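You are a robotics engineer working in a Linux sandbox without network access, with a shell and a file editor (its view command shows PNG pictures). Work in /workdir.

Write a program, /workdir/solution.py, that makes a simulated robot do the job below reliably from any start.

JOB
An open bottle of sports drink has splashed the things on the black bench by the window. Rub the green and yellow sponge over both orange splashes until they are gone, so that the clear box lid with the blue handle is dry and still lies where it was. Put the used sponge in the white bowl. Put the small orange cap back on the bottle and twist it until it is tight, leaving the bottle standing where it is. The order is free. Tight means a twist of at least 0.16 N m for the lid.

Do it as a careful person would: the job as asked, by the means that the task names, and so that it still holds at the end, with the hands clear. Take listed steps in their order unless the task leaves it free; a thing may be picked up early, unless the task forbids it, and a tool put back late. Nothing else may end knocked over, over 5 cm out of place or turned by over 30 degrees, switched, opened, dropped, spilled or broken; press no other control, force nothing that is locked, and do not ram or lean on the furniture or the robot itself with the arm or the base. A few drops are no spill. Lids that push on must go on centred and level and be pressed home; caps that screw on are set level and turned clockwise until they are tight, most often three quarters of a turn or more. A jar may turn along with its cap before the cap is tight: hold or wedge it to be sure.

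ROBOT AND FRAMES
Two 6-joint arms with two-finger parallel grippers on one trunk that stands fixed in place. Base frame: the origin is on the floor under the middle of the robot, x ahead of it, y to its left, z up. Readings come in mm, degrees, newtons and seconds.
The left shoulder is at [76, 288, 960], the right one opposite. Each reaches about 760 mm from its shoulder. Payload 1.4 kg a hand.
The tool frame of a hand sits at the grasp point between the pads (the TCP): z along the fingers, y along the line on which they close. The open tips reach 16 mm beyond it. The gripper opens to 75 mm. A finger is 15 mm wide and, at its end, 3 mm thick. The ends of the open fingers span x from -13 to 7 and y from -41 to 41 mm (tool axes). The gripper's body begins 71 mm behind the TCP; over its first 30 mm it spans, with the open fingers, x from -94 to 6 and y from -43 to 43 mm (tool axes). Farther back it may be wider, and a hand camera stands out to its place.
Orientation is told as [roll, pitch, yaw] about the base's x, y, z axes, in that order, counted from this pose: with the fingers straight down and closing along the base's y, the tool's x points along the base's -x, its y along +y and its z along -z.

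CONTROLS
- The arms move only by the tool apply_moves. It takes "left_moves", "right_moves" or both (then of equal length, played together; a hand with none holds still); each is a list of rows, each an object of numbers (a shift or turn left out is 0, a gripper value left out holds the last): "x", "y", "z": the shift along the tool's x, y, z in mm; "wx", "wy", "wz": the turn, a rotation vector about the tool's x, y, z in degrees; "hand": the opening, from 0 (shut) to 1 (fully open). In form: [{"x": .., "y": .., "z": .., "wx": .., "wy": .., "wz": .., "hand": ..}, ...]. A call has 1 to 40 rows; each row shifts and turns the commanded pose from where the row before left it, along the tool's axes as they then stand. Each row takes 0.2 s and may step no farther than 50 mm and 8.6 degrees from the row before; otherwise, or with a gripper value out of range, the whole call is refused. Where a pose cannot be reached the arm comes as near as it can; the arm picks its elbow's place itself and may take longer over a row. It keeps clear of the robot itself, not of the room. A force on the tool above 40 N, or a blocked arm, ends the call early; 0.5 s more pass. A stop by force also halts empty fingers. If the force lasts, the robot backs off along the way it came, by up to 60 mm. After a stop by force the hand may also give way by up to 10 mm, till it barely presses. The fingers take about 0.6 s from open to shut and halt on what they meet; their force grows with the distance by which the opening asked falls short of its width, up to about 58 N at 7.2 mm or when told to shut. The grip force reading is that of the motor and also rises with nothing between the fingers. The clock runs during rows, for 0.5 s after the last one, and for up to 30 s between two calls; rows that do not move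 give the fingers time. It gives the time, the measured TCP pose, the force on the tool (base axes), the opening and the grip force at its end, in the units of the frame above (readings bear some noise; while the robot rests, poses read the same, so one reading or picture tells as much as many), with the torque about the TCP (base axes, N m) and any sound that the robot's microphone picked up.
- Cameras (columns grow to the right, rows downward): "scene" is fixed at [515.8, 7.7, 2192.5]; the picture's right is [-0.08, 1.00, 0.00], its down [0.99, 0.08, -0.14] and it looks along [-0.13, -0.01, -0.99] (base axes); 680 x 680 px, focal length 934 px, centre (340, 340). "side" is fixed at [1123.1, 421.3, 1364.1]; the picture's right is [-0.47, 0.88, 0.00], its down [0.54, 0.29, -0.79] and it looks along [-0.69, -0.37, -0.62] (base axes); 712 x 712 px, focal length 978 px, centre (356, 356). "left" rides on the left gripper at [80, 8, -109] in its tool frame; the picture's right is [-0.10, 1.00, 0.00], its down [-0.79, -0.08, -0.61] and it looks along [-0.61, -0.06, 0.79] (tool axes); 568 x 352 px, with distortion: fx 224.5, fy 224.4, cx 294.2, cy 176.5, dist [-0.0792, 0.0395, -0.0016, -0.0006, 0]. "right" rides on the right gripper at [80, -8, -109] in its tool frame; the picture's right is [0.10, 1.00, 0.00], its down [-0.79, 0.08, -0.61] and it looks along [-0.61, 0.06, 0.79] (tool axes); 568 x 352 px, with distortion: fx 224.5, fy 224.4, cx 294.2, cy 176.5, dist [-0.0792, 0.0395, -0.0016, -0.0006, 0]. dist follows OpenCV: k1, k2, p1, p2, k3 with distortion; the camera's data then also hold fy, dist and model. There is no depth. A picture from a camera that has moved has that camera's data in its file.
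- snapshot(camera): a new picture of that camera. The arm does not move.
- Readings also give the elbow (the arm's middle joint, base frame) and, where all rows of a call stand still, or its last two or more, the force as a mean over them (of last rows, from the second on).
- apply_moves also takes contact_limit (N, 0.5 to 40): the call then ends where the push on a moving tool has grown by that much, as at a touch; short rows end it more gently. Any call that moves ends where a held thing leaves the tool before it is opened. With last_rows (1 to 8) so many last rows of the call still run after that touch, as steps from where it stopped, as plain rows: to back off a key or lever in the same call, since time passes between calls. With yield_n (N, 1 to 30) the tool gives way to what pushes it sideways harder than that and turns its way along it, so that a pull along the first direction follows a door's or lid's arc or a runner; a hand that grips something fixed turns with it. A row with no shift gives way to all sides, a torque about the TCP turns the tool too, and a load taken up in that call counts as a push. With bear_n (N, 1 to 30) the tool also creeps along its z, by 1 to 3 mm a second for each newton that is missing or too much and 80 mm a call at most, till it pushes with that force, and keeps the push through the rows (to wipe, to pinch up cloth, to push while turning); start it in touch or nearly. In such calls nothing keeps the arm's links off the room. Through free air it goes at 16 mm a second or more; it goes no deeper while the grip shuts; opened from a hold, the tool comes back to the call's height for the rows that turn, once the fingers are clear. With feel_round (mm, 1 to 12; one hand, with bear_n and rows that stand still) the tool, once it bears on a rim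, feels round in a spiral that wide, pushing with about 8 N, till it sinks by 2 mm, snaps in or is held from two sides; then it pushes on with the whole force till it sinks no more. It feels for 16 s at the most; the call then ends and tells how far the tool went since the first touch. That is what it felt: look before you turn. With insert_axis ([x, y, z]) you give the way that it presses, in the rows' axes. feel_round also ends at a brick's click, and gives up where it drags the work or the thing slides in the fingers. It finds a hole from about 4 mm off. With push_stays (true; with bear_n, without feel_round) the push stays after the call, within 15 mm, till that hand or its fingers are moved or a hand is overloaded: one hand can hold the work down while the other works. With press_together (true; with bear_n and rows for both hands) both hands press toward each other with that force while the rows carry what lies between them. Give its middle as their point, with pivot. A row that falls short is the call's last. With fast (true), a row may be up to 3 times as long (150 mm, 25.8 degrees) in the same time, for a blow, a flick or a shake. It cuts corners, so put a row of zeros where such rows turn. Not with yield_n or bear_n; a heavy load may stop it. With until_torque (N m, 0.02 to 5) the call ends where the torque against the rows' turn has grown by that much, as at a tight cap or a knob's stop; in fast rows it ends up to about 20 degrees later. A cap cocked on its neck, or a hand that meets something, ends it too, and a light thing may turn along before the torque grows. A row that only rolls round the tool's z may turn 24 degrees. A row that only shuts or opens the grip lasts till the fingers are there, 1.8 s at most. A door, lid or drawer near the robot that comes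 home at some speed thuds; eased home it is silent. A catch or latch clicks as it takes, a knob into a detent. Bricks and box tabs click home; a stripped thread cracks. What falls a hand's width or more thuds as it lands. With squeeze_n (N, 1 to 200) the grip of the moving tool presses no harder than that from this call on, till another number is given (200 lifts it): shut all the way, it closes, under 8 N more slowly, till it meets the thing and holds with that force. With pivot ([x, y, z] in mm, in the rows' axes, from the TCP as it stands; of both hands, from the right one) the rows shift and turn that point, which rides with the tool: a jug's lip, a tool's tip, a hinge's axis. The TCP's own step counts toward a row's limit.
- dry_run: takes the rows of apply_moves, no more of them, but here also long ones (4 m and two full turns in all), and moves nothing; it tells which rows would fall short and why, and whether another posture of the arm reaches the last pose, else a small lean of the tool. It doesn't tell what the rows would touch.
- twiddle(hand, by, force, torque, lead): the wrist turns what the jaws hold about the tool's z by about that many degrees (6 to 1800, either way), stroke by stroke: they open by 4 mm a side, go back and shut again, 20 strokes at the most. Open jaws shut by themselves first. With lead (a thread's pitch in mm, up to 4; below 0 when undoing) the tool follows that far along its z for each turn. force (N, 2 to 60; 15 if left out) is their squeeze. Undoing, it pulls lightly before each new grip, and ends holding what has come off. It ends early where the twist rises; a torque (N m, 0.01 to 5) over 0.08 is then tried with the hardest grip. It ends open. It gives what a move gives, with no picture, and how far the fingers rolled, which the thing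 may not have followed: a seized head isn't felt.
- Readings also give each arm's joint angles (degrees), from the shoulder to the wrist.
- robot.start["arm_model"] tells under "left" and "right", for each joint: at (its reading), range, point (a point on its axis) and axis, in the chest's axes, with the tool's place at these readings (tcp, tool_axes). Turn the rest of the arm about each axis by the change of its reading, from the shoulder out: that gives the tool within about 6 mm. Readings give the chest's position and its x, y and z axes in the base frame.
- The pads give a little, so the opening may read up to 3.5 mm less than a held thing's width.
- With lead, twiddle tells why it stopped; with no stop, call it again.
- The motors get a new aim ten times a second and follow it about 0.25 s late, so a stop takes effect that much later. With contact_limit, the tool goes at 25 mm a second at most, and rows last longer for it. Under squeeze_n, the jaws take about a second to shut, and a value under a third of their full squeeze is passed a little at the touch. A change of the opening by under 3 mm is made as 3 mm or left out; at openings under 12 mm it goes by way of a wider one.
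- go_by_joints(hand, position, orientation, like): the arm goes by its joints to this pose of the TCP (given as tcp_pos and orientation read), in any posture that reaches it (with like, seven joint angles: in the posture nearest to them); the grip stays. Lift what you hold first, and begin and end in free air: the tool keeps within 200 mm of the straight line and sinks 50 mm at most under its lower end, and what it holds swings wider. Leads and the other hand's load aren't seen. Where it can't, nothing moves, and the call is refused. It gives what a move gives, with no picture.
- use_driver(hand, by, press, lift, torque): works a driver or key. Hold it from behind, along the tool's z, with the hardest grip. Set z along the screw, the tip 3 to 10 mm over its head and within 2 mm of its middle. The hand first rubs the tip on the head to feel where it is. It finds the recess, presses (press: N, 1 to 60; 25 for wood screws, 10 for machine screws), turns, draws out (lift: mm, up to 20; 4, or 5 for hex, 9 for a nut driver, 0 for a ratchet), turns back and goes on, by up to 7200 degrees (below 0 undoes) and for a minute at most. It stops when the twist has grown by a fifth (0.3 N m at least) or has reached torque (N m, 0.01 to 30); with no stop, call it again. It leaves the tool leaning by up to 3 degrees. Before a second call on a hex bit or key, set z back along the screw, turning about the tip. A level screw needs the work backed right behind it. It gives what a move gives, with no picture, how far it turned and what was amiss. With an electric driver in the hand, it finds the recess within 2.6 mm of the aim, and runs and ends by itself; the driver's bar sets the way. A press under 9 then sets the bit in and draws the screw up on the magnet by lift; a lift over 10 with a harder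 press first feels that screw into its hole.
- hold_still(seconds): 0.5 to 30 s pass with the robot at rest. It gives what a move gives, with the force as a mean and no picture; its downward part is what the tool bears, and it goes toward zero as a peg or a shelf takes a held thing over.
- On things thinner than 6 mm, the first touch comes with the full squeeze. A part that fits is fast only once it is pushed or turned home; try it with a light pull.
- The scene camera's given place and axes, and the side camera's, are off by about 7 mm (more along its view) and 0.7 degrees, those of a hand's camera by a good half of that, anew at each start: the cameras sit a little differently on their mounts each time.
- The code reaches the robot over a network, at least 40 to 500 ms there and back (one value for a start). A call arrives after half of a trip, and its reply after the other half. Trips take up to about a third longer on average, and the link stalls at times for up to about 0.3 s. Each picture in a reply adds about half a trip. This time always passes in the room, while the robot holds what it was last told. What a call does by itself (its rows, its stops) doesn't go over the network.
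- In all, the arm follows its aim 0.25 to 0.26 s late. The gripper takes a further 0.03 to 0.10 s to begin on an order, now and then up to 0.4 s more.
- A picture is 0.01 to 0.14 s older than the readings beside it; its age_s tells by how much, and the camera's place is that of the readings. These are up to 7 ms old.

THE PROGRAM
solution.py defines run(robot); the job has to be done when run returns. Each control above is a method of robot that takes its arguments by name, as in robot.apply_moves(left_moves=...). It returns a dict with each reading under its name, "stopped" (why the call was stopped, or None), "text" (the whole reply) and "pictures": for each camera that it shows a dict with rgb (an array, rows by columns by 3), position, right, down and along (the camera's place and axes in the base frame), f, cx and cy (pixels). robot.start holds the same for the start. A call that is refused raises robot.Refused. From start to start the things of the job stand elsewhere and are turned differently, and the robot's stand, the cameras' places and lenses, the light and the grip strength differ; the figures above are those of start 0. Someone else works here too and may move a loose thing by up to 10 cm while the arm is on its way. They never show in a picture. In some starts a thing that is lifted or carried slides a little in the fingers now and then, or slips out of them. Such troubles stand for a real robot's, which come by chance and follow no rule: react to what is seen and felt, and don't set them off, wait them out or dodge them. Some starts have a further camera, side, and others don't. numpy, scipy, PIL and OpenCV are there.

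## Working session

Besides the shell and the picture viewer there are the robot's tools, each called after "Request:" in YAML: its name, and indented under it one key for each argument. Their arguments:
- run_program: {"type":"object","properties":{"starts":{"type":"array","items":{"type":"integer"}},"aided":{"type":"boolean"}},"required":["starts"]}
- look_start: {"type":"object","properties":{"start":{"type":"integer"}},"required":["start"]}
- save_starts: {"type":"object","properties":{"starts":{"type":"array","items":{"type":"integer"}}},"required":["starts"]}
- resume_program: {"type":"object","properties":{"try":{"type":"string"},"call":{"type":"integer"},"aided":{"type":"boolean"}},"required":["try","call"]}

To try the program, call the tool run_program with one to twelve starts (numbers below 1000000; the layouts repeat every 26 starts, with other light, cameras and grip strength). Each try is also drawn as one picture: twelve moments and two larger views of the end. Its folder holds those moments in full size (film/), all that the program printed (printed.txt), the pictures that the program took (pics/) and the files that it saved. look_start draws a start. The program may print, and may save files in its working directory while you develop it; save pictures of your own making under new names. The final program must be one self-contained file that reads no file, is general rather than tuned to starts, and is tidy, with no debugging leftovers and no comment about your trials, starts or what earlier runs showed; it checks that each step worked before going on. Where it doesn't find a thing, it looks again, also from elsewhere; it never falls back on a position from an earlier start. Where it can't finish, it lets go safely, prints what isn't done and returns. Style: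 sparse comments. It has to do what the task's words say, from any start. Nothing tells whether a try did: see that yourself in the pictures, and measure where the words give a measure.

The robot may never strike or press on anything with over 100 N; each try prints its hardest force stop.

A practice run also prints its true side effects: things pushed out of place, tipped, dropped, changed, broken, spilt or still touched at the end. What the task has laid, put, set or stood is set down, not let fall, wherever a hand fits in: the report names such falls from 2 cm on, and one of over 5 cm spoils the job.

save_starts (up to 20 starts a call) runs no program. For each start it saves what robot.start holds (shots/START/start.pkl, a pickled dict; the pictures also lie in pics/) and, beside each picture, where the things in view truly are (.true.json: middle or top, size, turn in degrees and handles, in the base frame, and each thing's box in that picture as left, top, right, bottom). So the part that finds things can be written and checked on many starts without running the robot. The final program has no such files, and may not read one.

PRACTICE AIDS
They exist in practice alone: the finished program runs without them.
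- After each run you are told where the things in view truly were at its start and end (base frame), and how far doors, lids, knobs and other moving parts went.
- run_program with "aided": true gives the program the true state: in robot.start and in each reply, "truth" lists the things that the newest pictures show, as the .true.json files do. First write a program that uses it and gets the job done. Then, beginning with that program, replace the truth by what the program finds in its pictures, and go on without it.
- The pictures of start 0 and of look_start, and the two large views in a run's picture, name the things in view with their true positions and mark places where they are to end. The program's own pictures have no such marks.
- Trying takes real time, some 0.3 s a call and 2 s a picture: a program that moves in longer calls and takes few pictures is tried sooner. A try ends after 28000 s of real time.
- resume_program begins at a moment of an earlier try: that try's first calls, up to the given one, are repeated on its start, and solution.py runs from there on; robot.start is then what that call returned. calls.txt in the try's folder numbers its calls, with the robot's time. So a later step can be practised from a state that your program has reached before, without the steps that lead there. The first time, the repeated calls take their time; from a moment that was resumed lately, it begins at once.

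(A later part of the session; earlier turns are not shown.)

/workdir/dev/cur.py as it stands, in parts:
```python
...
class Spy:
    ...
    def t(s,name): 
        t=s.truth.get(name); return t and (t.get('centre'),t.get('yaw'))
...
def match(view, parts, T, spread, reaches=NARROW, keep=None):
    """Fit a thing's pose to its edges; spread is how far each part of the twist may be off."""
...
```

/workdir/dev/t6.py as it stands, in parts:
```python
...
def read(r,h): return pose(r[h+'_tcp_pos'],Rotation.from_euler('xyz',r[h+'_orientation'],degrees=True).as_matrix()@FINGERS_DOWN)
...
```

```bash
cd /workdir; sed -n '/^RIM/,/^TROUBLE/p' runs/049_start4267/log.txt | grep -v "pred\|cand" | head -90 | cut -c1-190
```

```text
RIM [ 6.7 -0.2 -0.6]
#198  r 8  t395 [508.3 -320.4 677] [5.4 -16.3 82.8] F [4 0.8 -2.5] M [-0.02 0.01 0] op 30.6 32.4  (507,-316,667,113,0) (503,-317,546,-159,0) ['stops so far: 1, the hardest at 40 N']
#199  r 7  t398 [518.3 -320.4 685.5] [16.3 -15.2 79.9] F [4.9 -0.5 0.6] M [0.01 0.07 0.01] op 30.6 32.2  (530,-317,682,113,7) (503,-317,546,-159,0) ['stops so far: 1, the hardest at 40 N']
#200 snap right
   sight 1.0 -0.8 24 [0.1 0.1 0.1] [-1.9 -3.3]
#201  r 5  t400 [513.1 -322.7 683.7] [16.7 -15.2 79.7] F [1.3 1 -0.9] M [0 0.02 -0.02] op 30.6 32.2  (504,-317,670,113,11) (503,-317,546,-159,0) ['stops so far: 1, the hardest at 40 N']
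   start [ 7.8 -0.2 10.1]
#202  r 13  t404 [504.7 -322.6 676] [15.7 -15.3 80] F [5.8 0 0.1] M [-0.02 -0.07 0.01] op 30.6 32.2  (500,-317,662,113,10) (503,-317,546,-159,0) ['stops so far: 1, the hardest at 40 N']
   hooked [-0.4 -0.5  2.9]
#203  r 3  t405 [504.9 -322.7 675.9] [16.1 -15.4 79.9] F [-1.2 1.5 4.9] M [0 -0.17 0.01] op 30.6 32.3  (500,-317,662,113,10) (503,-317,546,-159,0) ['stops so far: 1, the hardest at 40 N']
   bear [-0.3 -0.6  2.7]
#204  r 3  t407 [502.4 -322 673.7] [11.1 -15.9 81.3] F [-2.8 0.7 0] M [-0.02 -0.02 0.02] op 30.6 32.4  (500,-317,661,113,6) (503,-317,546,-159,0) ['stops so far: 1, the hardest at 40 N']
   bear [-1.6 -0.   2.2]
#205  r 3  t408 [502.2 -321 671.6] [8.5 -16.1 82.2] F [4.5 -0.4 1.1] M [-0.04 -0.15 0.04] op 30.6 32.5  (500,-317,660,113,3) (503,-317,547,-159,0) ['stops so far: 1, the hardest at 40 N']
   bear [-1.2  1.   1.1]
#206  r 3  t410 [500.7 -322.3 669.6] [5.1 -16.4 82.8] F [4.9 0 1] M [-0.02 -0.13 0.04] op 30.6 32.1  (500,-317,660,113,0) (503,-317,546,-159,0) ['stops so far: 1, the hardest at 40 N']
   bear [-1.9 -0.4  0.4]
#207  r 3  t411 [500.3 -322 669.4] [5.5 -16.4 82.9] F [-7 1 7.6] M [0.01 -0.21 0.04] op 30.6 32.1  (500,-317,660,113,0) (503,-317,547,-159,0) ['stops so far: 1, the hardest at 40 N']
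   bear [-2.4 -0.1  0. ]
SEAT 0 [-2.4 -0.1  0. ]
#208  r 8  t414 [496.4 -321.2 675.7] [5.8 -16.5 82.8] F [6.6 -0.9 -4.9] M [-0.02 0.07 0.02] op 30.6 32.4  (495,-317,665,113,1) (503,-317,546,-159,0) ['stops so far: 1, the hardest at 40 N']
#209  r 6  t416 [508.7 -322.4 678.7] [5.3 -16.5 82.9] F [-2.3 -0.1 1.3] M [-0.03 -0.02 -0.01] op 30.6 32.1  (507,-318,669,113,0) (503,-317,546,-159,0) ['stops so far: 1, the hardest at 40 N'
#210 snap right
   sight 1.0 -1.1 23 [-0. -0. -0.] [1.8 1.7]
#211  r 8  t419 [512.3 -321.5 670.7] [4.9 -16.2 83.2] F [-4.7 -0.4 2.8] M [0 0.01 0.06] op 30.6 32.3  (511,-319,661,113,0) (503,-317,546,-159,0) ['stops so far: 1, the hardest at 40 N']
#212  r 3  t421 [511.4 -321 669.3] [5.2 -16.3 82.8] F [-2.9 -0.3 5.2] M [0.04 -0.08 0.05] op 30.6 32.4  (510,-318,659,113,0) (503,-317,547,-159,0) ['stops so far: 1, the hardest at 40 N']
   feel [-0.9 -0.2 -0.1]
#213  r 3  t422 [511.5 -321.5 669.3] [5.2 -16.3 83] F [-2.8 0.3 4.3] M [-0.02 -0.04 0] op 30.6 32.2  (510,-318,659,113,0) (503,-317,546,-159,0) ['stops so far: 1, the hardest at 40 N']
   feel [-0.8 -0.8 -0.1]
RIM [ 7.2 -0.8 -0.1]
#214  r 8  t425 [507.9 -322.3 676] [5.6 -16.4 82.9] F [2.8 0.1 -1.9] M [-0.04 0.02 0] op 30.6 32.4  (506,-318,666,113,1) (503,-317,546,-159,0) ['stops so far: 1, the hardest at 40 N']
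#215  r 7  t427 [516.7 -322.1 682.7] [16.1 -15 79.9] F [5.4 -1.3 -0.8] M [0.02 0.09 0.01] op 30.6 31.9  (519,-319,674,113,9) (503,-317,546,-159,0) ['stops so far: 1, the hardest at 40 N']
#216 snap right
   sight 1.0 0.4 24 [-0.2 -0.1 -0. ] [8.2 1.4]
#217  r 6  t430 [515.3 -319.1 670.6] [18.6 -15.1 79.4] F [10.2 -0.8 -4.1] M [-0.06 0.07 0.02] op 30.6 32.4  (537,-317,680,113,6) (503,-317,546,-159,0) ['stops so far: 1, the hardest at 40 N'
   start [-0.3  0.  -3.6]
#218  r 13  t433 [511.6 -319.7 677.1] [16.1 -15.3 80] F [-3.5 1.1 0.4] M [0.02 0.04 -0.01] op 30.6 32.5  (504,-316,663,113,10) (503,-317,546,-159,0) ['stops so far: 1, the hardest at 40 N']
   hooked [-3.7 -0.8  3.8]
#219  r 3  t435 [513.2 -319.2 672.5] [16.4 -15.2 80] F [-3.3 -0.6 3] M [0 -0.03 0.01] op 30.6 32.3  (505,-316,659,113,11) (503,-317,546,-159,0) ['stops so far: 1, the hardest at 40 N']
   bear [-2.1 -0.2 -0.9]
#220  r 3  t436 [515.7 -319.7 670.3] [10.6 -15.7 81.6] F [-10.9 -0.7 3.5] M [0.01 -0.08 0] op 30.6 32.3  (503,-316,654,113,6) (503,-316,547,-160,0) ['stops so far: 1, the hardest at 40 N']
   bear [ 1.8 -0.6 -1.1]
#221  r 3  t438 [513.5 -319.6 670.1] [7.9 -16 82.3] F [0.3 -0.6 1.9] M [-0.1 -0.02 0.02] op 30.6 32.5  (512,-316,659,113,2) (503,-317,546,-160,0) ['stops so far: 1, the hardest at 40 N']
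   bear [ 0.2 -0.6 -0.3]
#222  r 3  t440 [512.7 -319.6 669.3] [5.1 -16.2 83] F [4.5 -0.7 1.8] M [-0.05 0.01 0.05] op 30.6 32.7  (511,-316,659,113,0) (503,-317,546,-160,0) ['stops so far: 1, the hardest at 40 N']
   bear [ 0.  -0.7 -0. ]
#223  r 3  t441 [512 -319.7 669.3] [5.1 -16.1 83.1] F [1.2 -0.7 7.1] M [-0.01 -0.02 0.07] op 30.6 32.8  (511,-316,659,113,0) (503,-317,546,-160,0) ['stops so far: 1, the hardest at 40 N']
   bear [-0.7 -0.8 -0. ]
SEAT 1 [-0.7 -0.8 -0. ]
#224  r 8  t444 [509.2 -319.8 675.8] [5.4 -16.2 82.6] F [4.3 -0.2 -2.7] M [-0.01 -0.05 -0.02] op 30.6 32.4  (508,-316,666,113,0) (503,-317,546,-160,0) ['stops so far: 1, the hardest at 40 N'
#225  r 6  t446 [519 -319 678.3] [5.2 -16.4 82.8] F [-5.2 -0.3 2.1] M [-0.01 -0.02 -0.04] op 30.6 32.5  (517,-316,668,113,1) (503,-317,546,-160,0) ['stops so far: 1, the hardest at 40 N']
#226 snap right
   sight 0.96 -2.0 23 [0.2 0.1 0.1] [-7.5 -0.2]
#227  r 9  t449 [512.5 -320.1 670.4] [5 -16.4 83] F [3.2 0.4 -0.9] M [0.01 0.04 -0.02] op 30.6 32.3  (511,-315,661,113,1) (503,-317,546,-160,0) ['stops so far: 1, the hardest at 40 N']
#228  r 3  t451 [512.9 -319.1 669.4] [5 -16.4 83.1] F [-3 0.1 3.8] M [-0.02 -0.06 0.04] op 30.6 32.4  (512,-315,660,113,1) (503,-317,546,-160,0) ['stops so far: 1, the hardest at 40 N']
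   feel [-0.1  0.5  0.2]
#229  r 3  t452 [513 -319.5 669.3] [5 -16.3 82.7] F [-4.5 1.5 4.4] M [-0.03 -0.05 0.01] op 30.6 32.8  (512,-315,660,113,1) (503,-317,546,-160,0) ['stops so far: 1, the hardest at 40 N']
   feel [0.  0.1 0.1]
RIM [8.  0.  0.1]
#230  r 8  t455 [511.8 -319.4 674.9] [5.1 -16.4 82.7] F [4.1 0.2 -3.2] M [-0.06 -0.04 0.02] op 30.6 32.7  (510,-315,665,113,1) (503,-317,546,-160,0) ['stops so far: 1, the hardest at 40 N']
#231  r 7  t457 [518 -321.3 684] [16.1 -15.2 80] F [-6.9 0.5 2.1] M [0 -0.05 -0.02] op 30.6 32.4  (527,-317,680,113,7) (503,-317,546,-160,0) ['stops so far: 1, the hardest at 40 N']
#232 snap right
   sight 1.0 -0.9 23 [-0.  0.  0.] [-3.  -4.3]
#233  r 5  t460 [513.3 -322.4 682.5] [16.3 -15.3 79.9] F [0.1 1.3 0.1] M [-0.02 0.05 -0.09] op 30.6 32.6  (506,-317,669,113,10) (503,-317,546,-160,0) ['stops so far: 1, the hardest at 40 N']
#234  r 2  t461 [513.9 -323.9 683.3] [16.3 -15.4 79.8] F [3.1 -0.6 -0.1] M [-0.02 0.07 -0.05] op 30.6 32.4  (506,-319,669,113,10) (503,-317,546,-160,0) ['stops so far: 1, the hardest at 40 N
   start [9.2 0.  9.9]
#235  r 13  t464 [505.5 -323.9 675.4] [15.4 -15.3 80.1] F [6.2 -0.2 0.5] M [0.04 -0.04 -0.01] op 30.6 32.3  (501,-319,662,113,9) (503,-317,546,-160,0) ['stops so far: 1, the hardest at 40 N'
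   hooked [ 1.  -0.5  2.4]
#236  r 3  t466 [505.1 -324 675.2] [15.5 -15.4 80.2] F [-1.7 -0.3 4.3] M [-0.03 -0.1 0] op 30.6 32.6  (501,-319,662,113,10) (503,-317,546,-160,0) ['stops so far: 1, the hardest at 40 N']
   bear [ 0.5 -0.6  2.2]
#237  r 3  t468 [502.5 -323.8 673] [11.2 -16 81.2] F [-3.2 0.4 2.8] M [-0.08 -0.17 0.04] op 30.6 32.6  (500,-319,661,113,5) (503,-317,546,-160,0) ['stops so far: 1, the hardest at 40 N']
   bear [-1.  -0.5  1.5]
#238  r 3  t469 [501.7 -323 671] [8.2 -16.2 82.2] F [-2.1 0.8 3.7] M [-0.06 -0.22 0.07] op 30.6 32.5  (500,-319,660,113,3) (503,-317,546,-160,0) ['stops so far: 1, the hardest at 40 N']
   bear [-1.1  0.3  0.6]
#239  r 3  t471 [500.8 -324 669.5] [5.4 -16.4 82.7] F [3.6 0.2 1.7] M [-0.08 -0.11 0.02] op 30.6 32.4  (500,-319,659,113,1) (503,-317,547,-160,0) ['stops so far: 1, the hardest at 40 N']
   bear [-1.3 -0.8  0.2]
#240  r 3  t472 [500.7 -322.9 669.4] [5.2 -16.5 83] F [2.5 -0.7 8.3] M [-0.03 -0.28 0.02] op 30.6 32.6  (500,-319,659,113,1) (503,-317,547,-160,0) ['stops so far: 1, the hardest at 40 N']
   bear [-1.4  0.4  0.1]
SEAT 2 [-1.4  0.4  0.1]
#241  r 8  t475 [496.9 -322.9 673.4] [5.6 -16.2 83] F [2.9 0.5 -3.2] M [0.05 -0.04 -0.03] op 30.6 32.7  (496,-319,663,113,0) (503,-317,546,-160,0) ['stops so far: 1, the hardest at 40 N']
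#242  r 6  t477 [507.7 -323.9 677.8] [5.2 -16.4 82.8] F [-2.6 0.6 0.7] M [0.02 -0.05 0.04] op 30.6 32.3  (506,-319,668,113,1) (503,-317,546,-160,0) ['stops so far: 1, the hardest at 40 N']
#243 snap right
   sight 1.0 -1.4 23 [-0. -0. -0.] [2.3 2.9]
#244  r 8  t480 [513 -321.4 669.7] [4.8 -16.6 83.2] F [-4.9 0 1.1] M [0.01 0.01 0.02] op 30.6 32.6  (512,-319,660,113,1) (503,-317,546,-160,0) ['stops so far: 1, the hardest at 40 N']
#245  r 3  t481 [512.5 -321.2 669.3] [5 -16.4 83.2] F [-3 -0.3 5.4] M [0.02 0 0.09] op 30.6 32.3  (511,-318,660,113,1) (503,-317,546,-160,0) ['stops so far: 1, the hardest at 40 N']
   feel [ 0.2 -0.2 -0. ]
#246  r 3  t483 [512.2 -321.3 669.4] [4.9 -16.3 83.2] F [3.5 -1.3 5.8] M [0 -0.02 0.04] op 30.6 32.6  (511,-318,660,113,1) (503,-317,546,-160,0) ['stops so far: 1, the hardest at 40 N']
   feel [-0.1 -0.3  0.1]
RIM [ 7.9 -0.4  0.1]
#247  r 8  t486 [510 -322.3 674.9] [5.3 -16.4 82.8] F [4 -0.3 -2.3] M [-0.01 -0.03 0.04] op 30.6 32.3  (508,-318,665,113,0) (503,-317,546,-160,0) ['stops so far: 1, the hardest at 40 N']
```

```bash
cd /workdir; cat > dev/t44.py <<'E'
import glob,re,sys,numpy as np
np.set_printoptions(suppress=True,linewidth=200)
for d in sorted(sum([glob.glob(f'/workdir/runs/{r}_*') for r in sys.argv[1:]],[])):
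    L=open(d+'/log.txt').read().split('\n'); last=None; out=[]
    for l in L:
        m=re.findall(r'\(([-\d.,]+)\)',l) if l.startswith('#') else None
        if m and len(m)==2:
            last=[[float(x) for x in t.split(',')] for t in m]
        if re.match(r'   (start|hooked|bear)|SEAT \d',l):
            c,b=last; o=np.array([b[0]-60,b[1]+300]); r=np.linalg.norm(o); o/=r; lf=np.array([-o[1],o[0]]); D=np.array(c[:2])-b[:2]
            est=[float(x) for x in re.findall(r'\[(.*)\]',l)[0].split()]
            if l.startswith('SEAT'):
                print(d.split('/')[-1].ljust(16),'r%3.0f'%r,'OK  ' if est[2]<-3.8 else 'FAIL',' | '.join(out[:4])); out=[]
            else: out.append('%5.1f %4.1f %4.1f (%3.0f %2.0f %2.0f t%2.0f b%1.0f)'%(*est,D@o,D@lf,c[2]-660+0,c[4],b[4]))
E
python dev/t44.py 049 048 044
```

```text
044_start1329    r437 OK    11.6  0.3 12.3 ( 22 -1 20 t 8 b0) |  -0.6 -0.4  2.3 ( -1 -0  2 t10 b0) |  -0.7  1.0  2.2 ( -1 -0  2 t10 b0) |  -1.2  0.1  2.4 (  0  0  2 t 5 b0)
044_start2126    r429 OK     9.4 -0.9 10.2 ( 10 -0  8 t11 b0) |   2.7 -0.9 -2.6 (  2 -0 -5 t 9 b1) |   3.7 -0.4 -3.8 (  2 -0 -5 t 9 b1) |   0.4 -0.6 -4.6 (  0  0 -6 t 6 b0)
044_start2141    r343 OK     7.7 -0.0  9.1 (  8  0  8 t10 b0) |  -0.9  0.5 -3.0 (  0  0 -4 t10 b0) |  -0.8  0.5 -4.8 (  0  0 -5 t 9 b0) |   0.2  0.4 -5.0 (  1 -1 -6 t 5 b0)
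044_start2163    r365 OK     8.2 -0.6  9.6 (  9 -0  9 t10 b0) |  -1.9 -1.1 -3.8 (  0  0 -5 t10 b0) |   2.2 -0.2 -4.0 (  2  0 -5 t 9 b1) |  -0.9 -1.7 -5.2 (  0  0 -6 t 6 b0)
044_start306     r427 OK     7.6 -1.2  9.7 (  8  1  7 t11 b0) |   2.5 -0.6 -2.4 (  2 -0 -5 t 9 b1) |   2.4 -0.6 -3.5 (  2 -0 -5 t10 b1) |  -0.4 -0.6 -4.4 (  0  0 -6 t 6 b0)
044_start3152    r312 OK     9.4 -0.2  8.8 ( 10  0  8 t11 b0) |   0.2 -1.5 -4.1 (  1 -0 -5 t10 b0) |   4.4 -0.3 -4.2 (  3 -0 -5 t 9 b1) |   0.6 -0.6 -5.1 (  1 -0 -6 t 6 b0)
044_start3378    r319 OK     7.8 -0.1  9.2 (  8 -1  9 t11 b0) |  -1.0  0.3 -4.2 (  0  0 -5 t10 b0) |  -0.5 -0.8 -4.7 (  1  0 -5 t11 b0) |   0.4  0.9 -5.0 (  0  0 -6 t 6 b0)
044_start686305  r343 OK     7.4 -0.0  8.8 (  9  0  8 t11 b0) |  -1.5 -0.8 -3.9 (  0  0 -5 t10 b0) |  -1.0  0.1 -4.5 (  0  0 -5 t10 b0) |   0.8 -0.8 -4.9 (  0  0 -6 t 6 b0)
044_start686331  r343 OK    10.5  0.2  9.8 ( 11  0  9 t11 b0) |  -0.9  0.1 -3.6 (  0  0 -5 t10 b0) |  -0.8  0.6 -4.3 (  0  0 -5 t11 b0) |   0.7  0.6 -4.6 (  0  0 -6 t 6 b0)
044_start686357  r342 OK     7.9  0.4 11.0 (  9  0 11 t10 b0) |  -2.0  0.7 -3.0 ( -1 -1 -3 t 9 b0) |   1.2 -0.0 -5.2 (  1 -0 -5 t 9 b1) |   0.2  1.3 -5.4 (  0  0 -6 t 5 b0)
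048_start1329    r444 FAIL   6.1  0.3  7.0 (  1 -2  6 t11 b0) |   1.8 -1.1  2.8 ( -1 -2  2 t10 b0) |   0.7 -0.9  2.5 ( -1 -2  2 t10 b0) |  -1.8 -0.1  2.0 ( -3 -2  1 t 5 b0)
048_start1329    r439 OK     7.1 -0.4  7.4 (  3 -1  7 t11 b0) |   2.2 -0.9 -3.7 (  2  0 -5 t 9 b1) |   4.4 -1.4 -4.4 (  3  0 -5 t 9 b2) |  -2.0 -1.2 -5.0 (  0  0 -6 t 6 b0)
048_start2083    r441 OK     8.2 -1.2  8.6 (  5 -1  7 t10 b0) |   1.2 -0.7 -2.7 (  1  0 -5 t 9 b1) |   3.1 -1.3 -2.8 (  3 -1 -5 t 9 b1) |  -2.1 -0.7 -3.7 (  0  0 -6 t 5 b0)
048_start2126    r429 OK     8.5 -0.5 10.4 ( 10  1  9 t10 b0) |  -2.1  0.1 -2.8 (  0  1 -5 t10 b0) |   0.3 -1.7 -4.4 (  1 -0 -5 t10 b0) |  -0.3 -0.7 -4.7 (  0  1 -6 t 6 b0)
048_start2141    r342 OK     9.3 -0.1  8.8 ( 10 -1  7 t11 b0) |   0.4  0.5 -4.4 (  1 -0 -5 t10 b0) |   4.5  1.3 -4.8 (  3 -0 -5 t 9 b2) |   0.5  0.5 -4.8 (  1 -0 -6 t 6 b0)
048_start2163    r366 OK    10.4 -0.2  8.3 ( 12 -0  8 t11 b0) |   0.8 -0.3 -1.3 (  3  1 -2 t11 b0) |   1.3 -0.3 -1.5 (  3  1 -2 t11 b0) |   0.1 -0.6 -5.0 (  0  1 -6 t 6 b0)
048_start2218    r324 OK    10.1 -0.1  8.1 ( 11  0  8 t12 b0) |  -0.7 -1.4 -3.9 (  1 -0 -5 t11 b0) |  -0.2 -0.7 -4.4 (  1 -0 -5 t11 b0) |   0.9 -1.7 -4.3 (  0  0 -6 t 7 b0)
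048_start2300    r315 OK     7.2 -0.3  8.1 (  8  0  6 t10 b0) |  -0.3  0.1 -4.1 ( -0  1 -5 t10 b0) |   0.1 -0.6 -4.3 (  1  1 -5 t10 b0) |   0.8 -0.7 -4.7 ( -0  1 -6 t 6 b0)
048_start304     r389 OK    11.4 -0.4  9.7 ( 11  1  9 t10 b0) |   1.1 -0.6  2.0 (  1  2  1 t10 b0) |   0.4 -0.5  0.7 (  1  2  0 t10 b0) |  -0.7 -1.0 -4.7 (  0  1 -6 t 6 b0)
048_start306     r429 OK     8.2  0.2  8.3 (  9  1  7 t10 b0) |   1.3  0.2  0.4 (  2  1 -1 t10 b0) |  -0.3 -1.6 -3.9 (  1 -0 -5 t10 b0) |  -0.8  0.1 -4.6 (  0  0 -6 t 6 b0)
048_start3152    r316 FAIL  11.2 -0.1  6.7 ( 12  0  7 t10 b0) |   2.5  0.8 -0.1 (  3  2  0 t10 b0) |   2.9  0.2 -0.2 (  3  2 -1 t10 b0) |   3.4 -0.5 -0.9 (  3  1 -1 t 5 b0)
048_start3152    r312 OK    10.6  0.1  6.3 ( 12  0  6 t10 b0) |   1.9  0.6 -0.9 (  3  1 -2 t10 b0) |  -0.0 -0.4 -4.8 (  1 -0 -6 t10 b0) |   0.6 -0.9 -5.4 (  0  0 -6 t 6 b0)
048_start3378    r320 OK     8.1  0.0  8.2 (  9 -1  8 t11 b0) |  -1.4  0.7 -4.2 (  0  0 -5 t10 b0) |  -0.7  0.1 -4.4 (  1  0 -5 t11 b0) |   0.1  0.3 -4.9 (  0  0 -6 t 6 b0)
048_start686305  r344 OK     9.8  0.3  9.5 ( 11  0  9 t11 b0) |  -1.6  0.6 -3.5 ( -0 -1 -4 t10 b0) |   3.3 -0.1 -4.4 (  3 -0 -5 t10 b1) |   0.1  0.3 -4.7 (  1 -0 -6 t 6 b0)
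049_start1329    r443 FAIL   7.9  0.1  6.2 (  0  0  5 t11 b0) |   2.3  0.0  2.9 ( -3 -0  2 t10 b0) |   0.7 -0.3  2.8 ( -3 -0  2 t10 b0) |   0.7  1.0  1.7 ( -3 -0  1 t 6 b0)
049_start1329    r437 OK     8.5 -0.2  7.7 (  3  0  7 t11 b0) |   2.4  0.5  2.5 (  0  0  2 t10 b0) |   2.2 -0.5  2.4 (  0  0  2 t10 b0) |   0.6  0.2  2.2 (  0  0  2 t 5 b0)
049_start2083    r444 FAIL   9.5 -0.4  8.8 (  4  0  8 t11 b0) |   1.4  0.4  2.6 ( -1 -0  2 t10 b0) |   1.6  0.0  2.6 ( -1 -0  2 t10 b0) |   0.4  0.7  1.3 ( -2 -0  1 t 6 b0)
049_start2083    r441 OK     8.1 -1.4  7.4 (  4 -1  7 t11 b0) |  -0.3 -0.7 -4.3 (  1  0 -5 t10 b0) |   0.2 -0.4 -4.6 (  1  0 -5 t10 b0) |  -1.9 -0.8 -5.0 (  0  0 -5 t 6 b0)
049_start2126    r429 OK     5.1 -0.5  7.2 (  6  1  6 t11 b0) |   1.4 -0.2 -3.1 (  2 -0 -5 t 9 b1) |   2.7  0.1 -4.1 (  2  1 -5 t 9 b1) |  -1.3 -0.3 -4.8 (  0  0 -6 t 6 b0)
049_start2163    r368 OK    10.1 -0.2  8.7 ( 11  0  8 t11 b0) |  -0.3  0.1 -4.0 (  0  1 -5 t11 b0) |  -0.1 -0.6 -4.2 (  1  1 -5 t11 b0) |   1.3 -1.2 -5.0 (  0  0 -6 t 7 b0)
049_start306     r428 OK     7.3 -0.2  9.8 (  8  2  7 t11 b0) |   1.2 -0.5 -2.5 (  2 -0 -5 t10 b1) |   4.2 -1.0 -3.4 (  3  1 -5 t 9 b2) |   0.2 -0.3 -4.1 (  1 -0 -6 t 6 b0)
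049_start4163    r443 FAIL   7.9 -0.7  7.6 (  1  0  7 t11 b0) |   0.9 -0.3  2.8 (  0  0  2 t10 b0) |   0.5 -0.0  2.9 (  0  0  2 t10 b0) |  -0.9 -0.3  1.6 ( -1 -0  1 t 6 b0)
049_start4163    r439 OK     9.7  0.1  8.0 ( 26  1 19 t 8 b0) |  -0.1 -0.2  2.8 ( -2  1  2 t11 b0) |   0.1 -0.4  2.4 ( -1  1  2 t11 b0) |  -2.1 -0.6  1.8 ( -2  1  1 t 6 b0)
049_start4180    r429 OK    11.1 -0.3 10.7 ( 11  1  9 t10 b0) |   2.8  0.3 -2.8 (  2 -0 -5 t 9 b1) |   2.1  0.1 -4.2 (  2 -0 -5 t 9 b1) |   0.6 -0.5 -4.6 (  0  0 -6 t 6 b0)
049_start4191    r366 OK     9.3 -0.5  9.0 ( 11  0  8 t11 b0) |  -1.3 -1.1 -4.2 (  0  1 -5 t10 b0) |  -0.3 -0.0 -4.3 (  1  1 -5 t11 b0) |   0.4 -1.3 -4.9 (  0  0 -6 t 6 b0)
049_start4221    r343 OK    10.5  0.3  9.3 ( 11  1  8 t11 b0) |  -1.2  1.4 -4.4 (  0  0 -5 t11 b0) |  -0.3  0.6 -4.8 (  1 -0 -5 t11 b0) |   1.1  0.6 -4.7 (  0  0 -6 t 7 b0)
049_start4244    r311 OK     9.8 -0.1  9.8 ( 11  0  9 t10 b0) |  -2.0 -1.4 -3.4 (  0  1 -5 t10 b0) |   2.5 -0.2 -3.9 (  4 -0 -5 t 9 b2) |  -1.8 -0.2 -5.2 (  0  0 -6 t 6 b0)
049_start4267    r443 FAIL   7.8 -0.2 10.1 (  1  0 10 t11 b0) |  -0.4 -0.5  2.9 ( -3 -0  2 t10 b0) |  -0.3 -0.6  2.7 ( -3 -0  2 t10 b0) |  -1.6 -0.0  2.2 ( -3 -0  1 t 6 b0)
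049_start4267    r443 FAIL  -0.3  0.0 -3.6 ( 34  1 20 t 6 b0) |  -3.7 -0.8  3.8 (  1  1  3 t10 b0) |  -2.1 -0.2 -0.9 (  2  1 -1 t11 b0) |   1.8 -0.6 -1.1 (  0  0 -6 t 6 b0)
049_start4267    r443 FAIL   9.2  0.0  9.9 (  3 -2  9 t10 b0) |   1.0 -0.5  2.4 ( -2 -2  2 t 9 b0) |   0.5 -0.6  2.2 ( -2 -2  2 t10 b0) |  -1.0 -0.5  1.5 ( -3 -2  1 t 5 b0)
049_start4267    r443 FAIL   9.8 -0.2 11.5 (  3  1 12 t11 b0) |   2.8 -0.0  5.4 (  7  1  5 t 9 b0) |  -3.5 -0.1 -1.6 (  1  1 -2 t10 b0) |  -2.4 -2.0 -1.3 (  2  0 -2 t 5 b0)
049_start4267    r443 OK    10.5  0.2 10.3 (  4  0 10 t11 b0) |   0.5 -0.3  2.5 (  0  0  2 t10 b0) |   0.7 -0.8  2.0 (  0  0  2 t10 b0) |  -1.0 -0.1  1.7 ( -1 -0  1 t 6 b0)
049_start4284    r429 OK     5.8 -0.7  9.7 (  7  1  8 t11 b0) |   1.1 -0.8 -2.9 (  1 -0 -5 t 9 b0) |   1.8 -0.4 -3.8 (  2 -0 -5 t 9 b1) |   0.3 -0.8 -4.4 (  0  0 -6 t 5 b0)
```

```bash
cd /workdir; ls; ls src dev old; wc -l src/*; cat dev/all.sh; cat dev/tidy.py
```

```text
__pycache__
dev
old
pics
runs
shots
solution.py
src
start0
dev:
all.sh
b.sh
base.py
build.sh
cal.pkl
cal.py
cal2.py
caps.pkl
common.py
crop.py
cs.sh
cur.py
dbg.py
e1.py
e10.py
e11.py
e12.py
e13.py
e14.py
e15.py
e16.py
e17.py
e18.py
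e19.py
e2.py
e3.py
e4.py
e42a.png
e42b.png
e5.py
e6.py
e7.py
e8.py
e9.py
ed.py
f.sh
fault.py
faults.txt
kin.py
lay.py
log.txt
m0.png
m1.png
mm.py
mo.py
mont.py
o36.txt
off.py
pic.py
replay.py
s.sh
seat.py
sp.pkl
sum.py
t1.py
t10.py
t11.py
t12.py
t13.py
t14.py
t15.py
t16.py
t17.py
t18.py
t19.py
t2.py
t20.py
t21.py
t22.py
t23.py
t24.py
t25.py
t26.py
t27.py
t28.py
t29.py
t3.py
t30.py
t31.py
t32.py
t33.py
t34.py
t35.py
t36.py
t37.py
t38.py
t39.py
t4.py
t40.py
t41.py
t42.py
t43.py
t44.py
t5.py
t6.py
t7.py
t8.py
t9.py
taken
tidy.py
tip.py
tip2.py
vis.py

old:
final_a.py
final_b.py
sol_030.py
src_v1
src_v2
src_v3
src_v4

src:
a_geo.py
b_vis.py
c_map.py
d_arm.py
e_room.py
f_see.py
g_cap.py
h_wipe.py
i_run.py
  123 src/a_geo.py
  229 src/b_vis.py
  105 src/c_map.py
  161 src/d_arm.py
   72 src/e_room.py
  318 src/f_see.py
  265 src/g_cap.py
  212 src/h_wipe.py
   50 src/i_run.py
 1535 total
#!/bin/bash
cd /workdir; dev/b.sh src/h_wipe.py src/g_cap.py src/i_run.py
import re,ast
parts=[open(f'/workdir/src/{n}.py').read() for n in 'a_geo b_vis c_map d_arm e_room f_see h_wipe g_cap i_run'.split()]
s='\n\n\n'.join(p.strip('\n') for p in parts)+'\n'
s=''.join(l for l in s.splitlines(True) if not re.match(r'\s*P\(',l) and '#DEV' not in l)
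s=re.sub(r'\n{4,}','\n\n\n',s)
t=ast.parse(s); open('/workdir/solution.py','w').write(s)
for i,l in enumerate(s.split('\n'),1):
    if len(l)>120 or l!=l.rstrip(): print('long',i,len(l))
names=[n.id for n in ast.walk(t) if isinstance(n,ast.Name) and isinstance(n.ctx,ast.Load)]+[n.attr for n in ast.walk(t) if isinstance(n,ast.Attribute) and isinstance(n.ctx,ast.Load)]
for n in ast.walk(t):
    if isinstance(n,(ast.FunctionDef,ast.ClassDef)) and n.name not in names and not n.name.startswith('__') and n.name!='run': print('unused def',n.name)
    if isinstance(n,ast.Attribute) and isinstance(n.ctx,ast.Store) and n.attr not in names: print('unused attr',n.attr,n.lineno)
    if isinstance(n,ast.Name) and isinstance(n.ctx,ast.Store) and n.id not in names and n.id!='_': print('unused name',n.id,n.lineno)
    if isinstance(n,ast.FunctionDef):
        loads={m.id for m in ast.walk(n) if isinstance(m,ast.Name) and isinstance(m.ctx,ast.Load)}
        for m in ast.walk(n):
            if isinstance(m,ast.Name) and isinstance(m.ctx,ast.Store) and m.id not in loads and m.id!='_': print('unused local',n.name,m.id)
        for a in n.args.args:
            if a.arg not in loads and a.arg!='self': print('unused arg',n.name,a.arg)
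assert 'P' not in names and 'Spy' not in names
print(len(s.split('\n')),'lines')
```

```bash
cd /workdir; cp -r src old/src_v5; cat src/a_geo.py src/d_arm.py src/e_room.py src/i_run.py
```

```text
"""Wipe the splashed box lid, lay the sponge in the bowl and screw the cap onto the bottle."""

from itertools import islice, product

import cv2
import numpy as np
from scipy.ndimage import gaussian_filter1d, map_coordinates
from scipy.spatial.transform import Rotation

# Lengths in mm, angles in degrees, forces in N; a pose is a 4x4 matrix in the base frame.
BENCH = 440.0
UP = np.array([0.0, 0.0, 1.0])
FINGERS_DOWN = np.diag([-1.0, 1.0, -1.0])
ARM_ROOT = {"left": np.array([60.0, 300.0, 960.0]), "right": np.array([60.0, -300.0, 960.0])}
UPPER_ARM, FOREARM, WRIST_LINK, SHOULDER_OFFSET = 264.0, 252.2, 73.9, 20.0
WRIST_IN_TOOL = np.array([-44.0, 0.0, -166.4])
FULL_OPENING = 75.0


def unit(v):
    return v / (np.linalg.norm(v, axis=-1, keepdims=True) + 1e-12)


def wrap(angle, period=360.0):
    return (angle + period / 2) % period - period / 2


def rot(vector):
    return Rotation.from_rotvec(np.asarray(vector, float), degrees=True).as_matrix()


def rotvec(matrix):
    return Rotation.from_matrix(matrix).as_rotvec(degrees=True)


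def pose(position=(0, 0, 0), matrix=None):
    T = np.eye(4)
    T[:3, 3] = position
    if matrix is not None:
        T[:3, :3] = matrix
    return T


def inverse(T):
    return pose(-T[:3, :3].T @ T[:3, 3], T[:3, :3].T)


def apply(T, points):
    return np.asarray(points, float) @ T[:3, :3].T + T[:3, 3]


def shifted(T, shift):
    return pose(T[:3, 3] + shift, T[:3, :3])


def nudged(T, twist):
    """T turned about its own origin by twist[:3] and shifted by twist[3:], in base axes."""
    return pose(T[:3, 3] + twist[3:], rot(twist[:3]) @ T[:3, :3])


def twist_between(A, B):
    return np.r_[rotvec(B[:3, :3] @ A[:3, :3].T), B[:3, 3] - A[:3, 3]]


def heading(T):
    return np.degrees(np.arctan2(T[1, 0], T[0, 0]))


def bearing(side, point):
    x, y = point[:2] - ARM_ROOT[side][:2]
    return np.degrees(np.arctan2(y, x))


def lean(yaw, tilt):
    """Tool axes with the fingers leaning by tilt from straight down toward the bearing yaw."""
    return rot([0, 0, yaw]) @ rot([0, -tilt, 0]) @ FINGERS_DOWN


class Posture:
    """The arm's joints for a tool pose."""

    def __init__(self, side, T):
        x, _, z = T[:3, :3].T
        root, wrist = ARM_ROOT[side], apply(T, WRIST_IN_TOOL)
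        out = unit((wrist - root) * [1, 1, 0])
        across = np.array([-out[1], out[0], 0.0])
        link = unit(z - (z @ across) * across)
        shoulder, knuckle = root + SHOULDER_OFFSET * out, wrist - WRIST_LINK * link
        span = knuckle - shoulder
        self.stretch = np.linalg.norm(span)
        cosine = (self.stretch ** 2 - UPPER_ARM ** 2 - FOREARM ** 2) / (2 * UPPER_ARM * FOREARM)
        bend = np.arccos(np.clip(cosine, -1, 1))
        rise = np.arctan2(span[2], span @ out) + np.arctan2(
            FOREARM * np.sin(bend), UPPER_ARM + FOREARM * np.cos(bend))
        elbow = shoulder + UPPER_ARM * (np.cos(rise) * out + np.sin(rise) * UP)
        swing = np.cross(across, link)
        pitch = np.arctan2(link @ out, link[2]) % (2 * np.pi)
        self.joints = np.degrees([
            np.arctan2(out[1], out[0]), np.pi / 2 - rise, bend, pitch - np.pi / 2 + rise - bend,
            np.arcsin(z @ across), np.arctan2(x @ np.cross(z, swing), x @ swing)]) + [0, 0, 13.7, -13.7, 0, 0]
        self.axes = np.array([UP, across, across, across, -swing, z])
        self.points = np.array([root, shoulder, elbow, knuckle, wrist, wrist])
        self.T, self.tcp = T, T[:3, 3]

    def jacobian(self):
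        return np.vstack([self.axes.T, np.radians(np.cross(self.axes, self.tcp - self.points)).T])

    def bent(self, angles):
        """The tool's pose after the joints have turned by these angles."""
        T = self.T
        for axis, point, angle in list(zip(self.axes, self.points, angles))[::-1]:
            T = pose(point, rot(axis * angle)) @ pose(-point) @ T
        return T

    def torques(self, force, point):
        """What each joint gives, in N m, for the tool to push with this force at this point."""
        return (np.cross(self.axes, point - self.points) @ force) / 1000

    def reachable(self, stretch=508.0, roll=110.0):
        q = np.abs(self.joints)
        return self.stretch < stretch and q[2] < 165 and q[3] < 82 and q[4] < 75 and q[5] < roll


CRUISE = 770.0
JOINT_PLAY = np.array([0.13, 0.7, 0.33, 0.22, 0.22, 0.22])
JOINT_STIFFNESS = np.radians([80.0, 80.0, 80.0, 10.0, 10.0, 10.0])
MOST_BEND = np.array([8.6, 8.6, 8.6, 15.0, 15.0, 15.0])  # led much farther, the arm counts as blocked
ROW_KEYS = "x", "y", "z", "wx", "wy", "wz"


class Trouble(Exception):
    """A step did not work out."""


def line(A, B, step=30.0, turn=5.0):
    """Poses from A to B, easing out toward the end."""
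    twist = twist_between(A, B)
    count = int(np.ceil(max(np.linalg.norm(twist[3:]) / step, np.linalg.norm(twist[:3]) / turn, 1e-3)))
    shares = np.cumsum([1.0] * count + ([0.6, 0.3, 0.1] if count > 1 else [0.3]))
    return [nudged(A, twist * share / shares[-1]) for share in shares]


class Arm:
    """Moves one arm in true poses, allowing for its reading errors and for the friction in its joints."""

    def __init__(self, robot, side, survey):
        self.robot, self.side, self.survey = robot, side, survey
        self.note(robot.start)
        self.command = self.reading
        self.mount = inverse(self.reading) @ View(side, robot.start["pictures"][side]).given
        self.last_view, self.bend = None, np.zeros(6)

    def note(self, reply):
        self.reply = reply
        turn = Rotation.from_euler("xyz", reply[self.side + "_orientation"], degrees=True).as_matrix()
        self.reading = pose(reply[self.side + "_tcp_pos"], turn @ FINGERS_DOWN)
        self.opening, self.squeeze = reply[self.side + "_opening"], reply[self.side + "_grasp_force"]
        self.force, self.torque = reply[self.side + "_contact_force"], reply[self.side + "_wrist_torque"]

    def true(self, reading):
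        T = self.survey.true_pose(reading)
        if self.last_view is None:
            return T
        away = np.linalg.norm(twist_between(self.last_view.reading, reading) * [3, 3, 3, 1, 1, 1])
        return nudged(T, self.last_view.slack.value * np.exp(-(away / 120) ** 2))

    @property
    def T(self):
        return self.true(self.reading)

    def as_read(self, T):
        reading = T
        for _ in range(4):
            reading = nudged(reading, twist_between(self.true(reading), T))
        return reading

    def joints(self, reading):
        return Posture(self.side, reading).joints

    def reaches(self, T, stretch=500.0, roll=110.0):
        return Posture(self.side, self.as_read(T)).reachable(stretch, roll)

    def send(self, commands, opening=None, **options):
        rows = []
        for command in commands:
            start, twist = self.command, twist_between(self.command, command)
            parts = int(max(np.linalg.norm(twist[:3]) / 8.5, np.linalg.norm(twist[3:]) / 49)) + 1
            for part in range(1, parts + 1):
                before, self.command = self.command, nudged(start, twist * part / parts)
                step = inverse(before) @ self.command
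                rows.append(dict(zip(ROW_KEYS, map(float, np.r_[step[:3, 3], rotvec(step[:3, :3])]))))
        if opening is not None:
            rows[0]["hand"] = float(np.clip(opening / FULL_OPENING, 0, 1))
        for k in range(0, len(rows), 40):
            reply = self.robot.apply_moves(**{self.side + "_moves": rows[k:k + 40]}, **options)
            self.note(reply)
            stopped = reply["stopped"] or next((key for key in reply if "out of reach" in key), None)
            if stopped:
                self.relax()
                raise Trouble(stopped)

    def relax(self):
        """Command the pose that the arm is in, so that the command is known again."""
        self.command, self.bend = self.reading, np.zeros(6)
        self.note(self.robot.go_by_joints(
            hand=self.side, position=self.reply[self.side + "_tcp_pos"],
            orientation=self.reply[self.side + "_orientation"], like=self.reply[self.side + "_joint angles"]))

    def follow(self, readings, play=JOINT_PLAY, force=(0, 0, 0), point=(0, 0, 0), afresh=False, **options):
        """Lead each joint by its play, so that it arrives in spite of its friction, and by its share of a
        force to be exerted at a point of the tool. Joints that stay keep their aim, unless afresh."""
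        at = self.joints(self.reading)
        aim = at if afresh else self.joints(self.command) - self.bend
        commands, bend = [], self.bend
        for k, reading in enumerate(readings):
            posture, T = Posture(self.side, reading), self.true(reading)
            moving = abs(posture.joints - at) > 0.04
            aim = np.where(moving, posture.joints + play * np.sign(posture.joints - at), aim)
            at = np.where(moving, posture.joints, at)
            wanted = Posture(self.side, T).torques(force, apply(T, point)) / JOINT_STIFFNESS
            wanted /= max(1, max(abs(wanted) / MOST_BEND))
            self.bend = bend + (wanted - bend) * min(1, (k + 1) / min(4, len(readings)))
            commands.append(posture.bent(aim + self.bend - posture.joints))
        self.send(commands, **options)
        if np.linalg.norm((self.reading - readings[-1])[:3, 3]) > 25:
            raise Trouble("the hand is not where it was sent")

    def move(self, T, step=30.0, **options):
        self.follow(line(self.reading, self.as_read(T), step), **options)

    def travel(self, T, **options):
        """Straight up, across above everything on the bench, and straight down."""
        if self.T[2, 3] < CRUISE - 15:
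            self.move(shifted(self.T, [0, 0, CRUISE - self.T[2, 3]]))
        top = shifted(T, [0, 0, max(0.0, CRUISE - T[2, 3])])
        if abs(self.joints(self.reading)[5] - self.joints(top)[5]) > 130:
            halfway = (self.T[:3, 3] + top[:3, 3]) / 2
            self.move(pose(halfway, lean(bearing(self.side, halfway), 15)))
        self.move(top, **options)
        if T[2, 3] < CRUISE:
            self.move(T)

    def descend(self, poses):
        """Pass through the poses without turning back, aiming off by as much as the one before was missed."""
        lead = np.zeros(3)
        for T in poses:
            self.move(shifted(T, lead), step=5)
            lead += 0.7 * (T - self.T)[:3, 3] * [1, 1, 0]
            P('   descend', np.round((inverse(T) @ self.T)[:3, 3], 1))

    def settle(self, T):
        """Creep to T, pulling a little harder on the joints that stick."""
        goal, play = self.as_read(T), JOINT_PLAY
        for _ in range(3):
            off = twist_between(self.reading, goal)
            if max(np.linalg.norm(off[:3]), np.linalg.norm(off[3:])) < 1.5:
                return
            before = self.joints(self.reading)
            self.follow(line(self.reading, goal, 3.0, 1.0), play)
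            wanted, moved = self.joints(goal) - before, self.joints(self.reading) - before
            play = np.where((abs(wanted) > 0.06) & (abs(moved) < 0.4 * abs(wanted)), play + 0.1, JOINT_PLAY)

    def feel_down(self, T, push=2.5, point=(0, 0, 0), steps=6):
        """Sink along the plumb line through T till the tool rests on something."""
        for step in range(steps):
            before = self.T[2, 3]
            self.follow([self.as_read(shifted(T, (before - 1 - T[2, 3]) * UP))] * 3, force=-push * UP, point=point)
            P('   feel', np.round(self.T[:3, 3] - T[:3, 3], 1))
            if step and before - self.T[2, 3] < 0.5:
                return
        raise Trouble("the hand met nothing where it should have")

    def grip(self, opening, **options):
        self.send([self.command], opening, **options)

    def look(self):
        picture = self.robot.snapshot(camera=self.side)["pictures"][self.side]
        view = View(self.side, picture, self.reading, self.opening)
        view.given = self.reading @ self.mount
        self.survey.add_view(view)
        self.last_view = view
        return view




def hand_spheres(side, opening):
    """Rows of centre and radius that cover the hand, in the tool frame."""
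    spheres = []
    for sign in (-1, 1):
        for share in np.linspace(0, 1, 7):
            z, radius = 13 - 84 * share, 3 + 7 * share
            for x in np.linspace(2 - 6 * share, -6 - 68 * share, 5):
                spheres.append([x, sign * (opening / 2 + radius - 1), z, radius])
    spheres += [[x, y, -88, 18] for x in (-10, -33, -55, -78) for y in (-32, 0, 32)]
    spheres += [[-44, 0, z, 36] for z in (-115, -140, -166)]
    camera = np.array([88, 8 if side == "left" else -8, -119])
    spheres += [[*camera, 22]] + [[*(camera + ([-20, 0, -100] - camera) * share), 10] for share in (0.25, 0.45, 0.65)]
    return np.array(spheres, float)


def arm_spheres(side, T, opening):
    spheres = hand_spheres(side, opening)
    joints = Posture(side, T).points
    links = np.vstack([np.linspace(joints[2], joints[3], 5), joints[3:5]])
    return np.vstack([apply(T, spheres[:, :3]), links]), np.r_[spheres[:, 3], np.full(len(links), 40.0)]


def box_distance(points, half):
    outside = abs(points) - half
    return np.linalg.norm(np.maximum(outside, 0), axis=1) + np.minimum(outside.max(1), 0)


def distance_to(name, points):
    """Rough distance from points in a thing's frame to the thing."""
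    r, z = np.hypot(points[:, 0], points[:, 1]), points[:, 2]
    if name == "bottle":
        width = np.interp(z, [145, 190], [BOTTLE_RADIUS, 17])
        return box_distance(np.c_[r - width + 32, z], [32, BOTTLE_HEIGHT + 3])
    if name == "bowl":
        hollow = np.minimum(z - 3, 0.7 * (z - r + 37))
        return np.maximum(box_distance(np.c_[r, z], [BOWL_RADIUS + 1, BOWL_HEIGHT + 1]), hollow)
    if name == "sponge":
        return box_distance(points, SPONGE_SIZE * [0.5, 0.5, 1])
    if name == "cap":
        return box_distance(np.c_[r, z], [CAP_RADIUS, CAP_HEIGHT])
    return np.minimum(box_distance(points, [106, 168, LID_HEIGHT]), box_distance(points, [32, 68, 22]))


def gap_between(points, things, radii=0.0):
    """The least gap between spheres and the things, which are given as poses by name."""
    return min([(distance_to(name, apply(inverse(T), points)) - radii).min() for name, T in things.items()] + [1e3])


def hidden(eye, points, things):
    """Which of the points the things hide from the eye."""
    return np.array([gap_between(np.linspace(point, eye, 40), things) < 1 for point in points])


def clearance(side, T, opening, things):
    """The least gap between the arm at T and the things or the bench."""
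    centres, radii = arm_spheres(side, T, opening)
    raised = (centres - T[:3, 3]) @ T[:3, 2] < -60
    return min((centres[raised, 2] - radii[raised]).min() - BENCH, gap_between(centres, things, radii))


def straddle(thing, yaw, tilt, clear=2.0):
    """The tool pose that has the pads beside a thing's middle and the fingertips just clear of the bench."""
    R = lean(yaw, tilt)
    pad = R @ [-2.5, 0, 10.8]
    return pose(thing[:3, 3] + [-pad[0], -pad[1], clear - (finger_end(1, 0) @ R[2]).min()], R)


def room_above(side, T, opening, things):
    """The least gap for the arm on its way down to T."""
    return min(clearance(side, shifted(T, height * UP), opening, things) for height in (0, 30, 60, 100, 150, 200))
def carry_out(job, tries=8):
    """Work at a job, starting over after trouble. Returns None, or what kept it from being done."""
    problem = None
    for _ in range(tries):
        try:
            if problem:
                job.hand.recover()
            return job.work()
        except Exception as trouble:
            problem = str(trouble) or type(trouble).__name__
            P('TROUBLE', repr(trouble))
            print(f"Interrupted: {problem}.")
    return problem


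def withdraw(hand, troubled=False):
    """Set down whatever is still held, and take the hand away."""
    for _ in range(3):
        try:
            if troubled:
                hand.recover()
            if hand.held:
                hand.put_on_bench()
            return hand.go_to(*REST)
        except Exception as trouble:
            troubled = True
            print(f"Interrupted while withdrawing: {trouble}.")


def run(robot):
    robot = Spy(robot)  #DEV
    left, right = Hand(robot, "left"), Hand(robot, "right")
    robot.arms = [left.arm, right.arm]; robot.watch = ['sponge', 'plastic bowl']  #DEV
    withdraw(right)

    wiper = Wiper(left, right)
    problem = carry_out(wiper)
    withdraw(wiper.hand, bool(problem))
    print("The lid is dry." if wiper.wiped and not wiper.wet.any() else "Not done: the lid is not dry.")
    print(f"Not done: the sponge is not in the bowl ({problem})." if problem else "The sponge is in the bowl.")

    robot.watch = ['lid', 'orange sports drink bottle']  #DEV
    capper = Capper(right)
    problem = carry_out(capper)
    withdraw(right, bool(problem))
    if problem:
        print(f"Not done: the cap is not tight on the bottle ({problem}).")
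    else:
        print(f"The cap is on, turned by {capper.total:.0f} degrees and twisted with {capper.tightness:.2f} N m.")
    robot.snapshot(camera='scene')  #DEV
```

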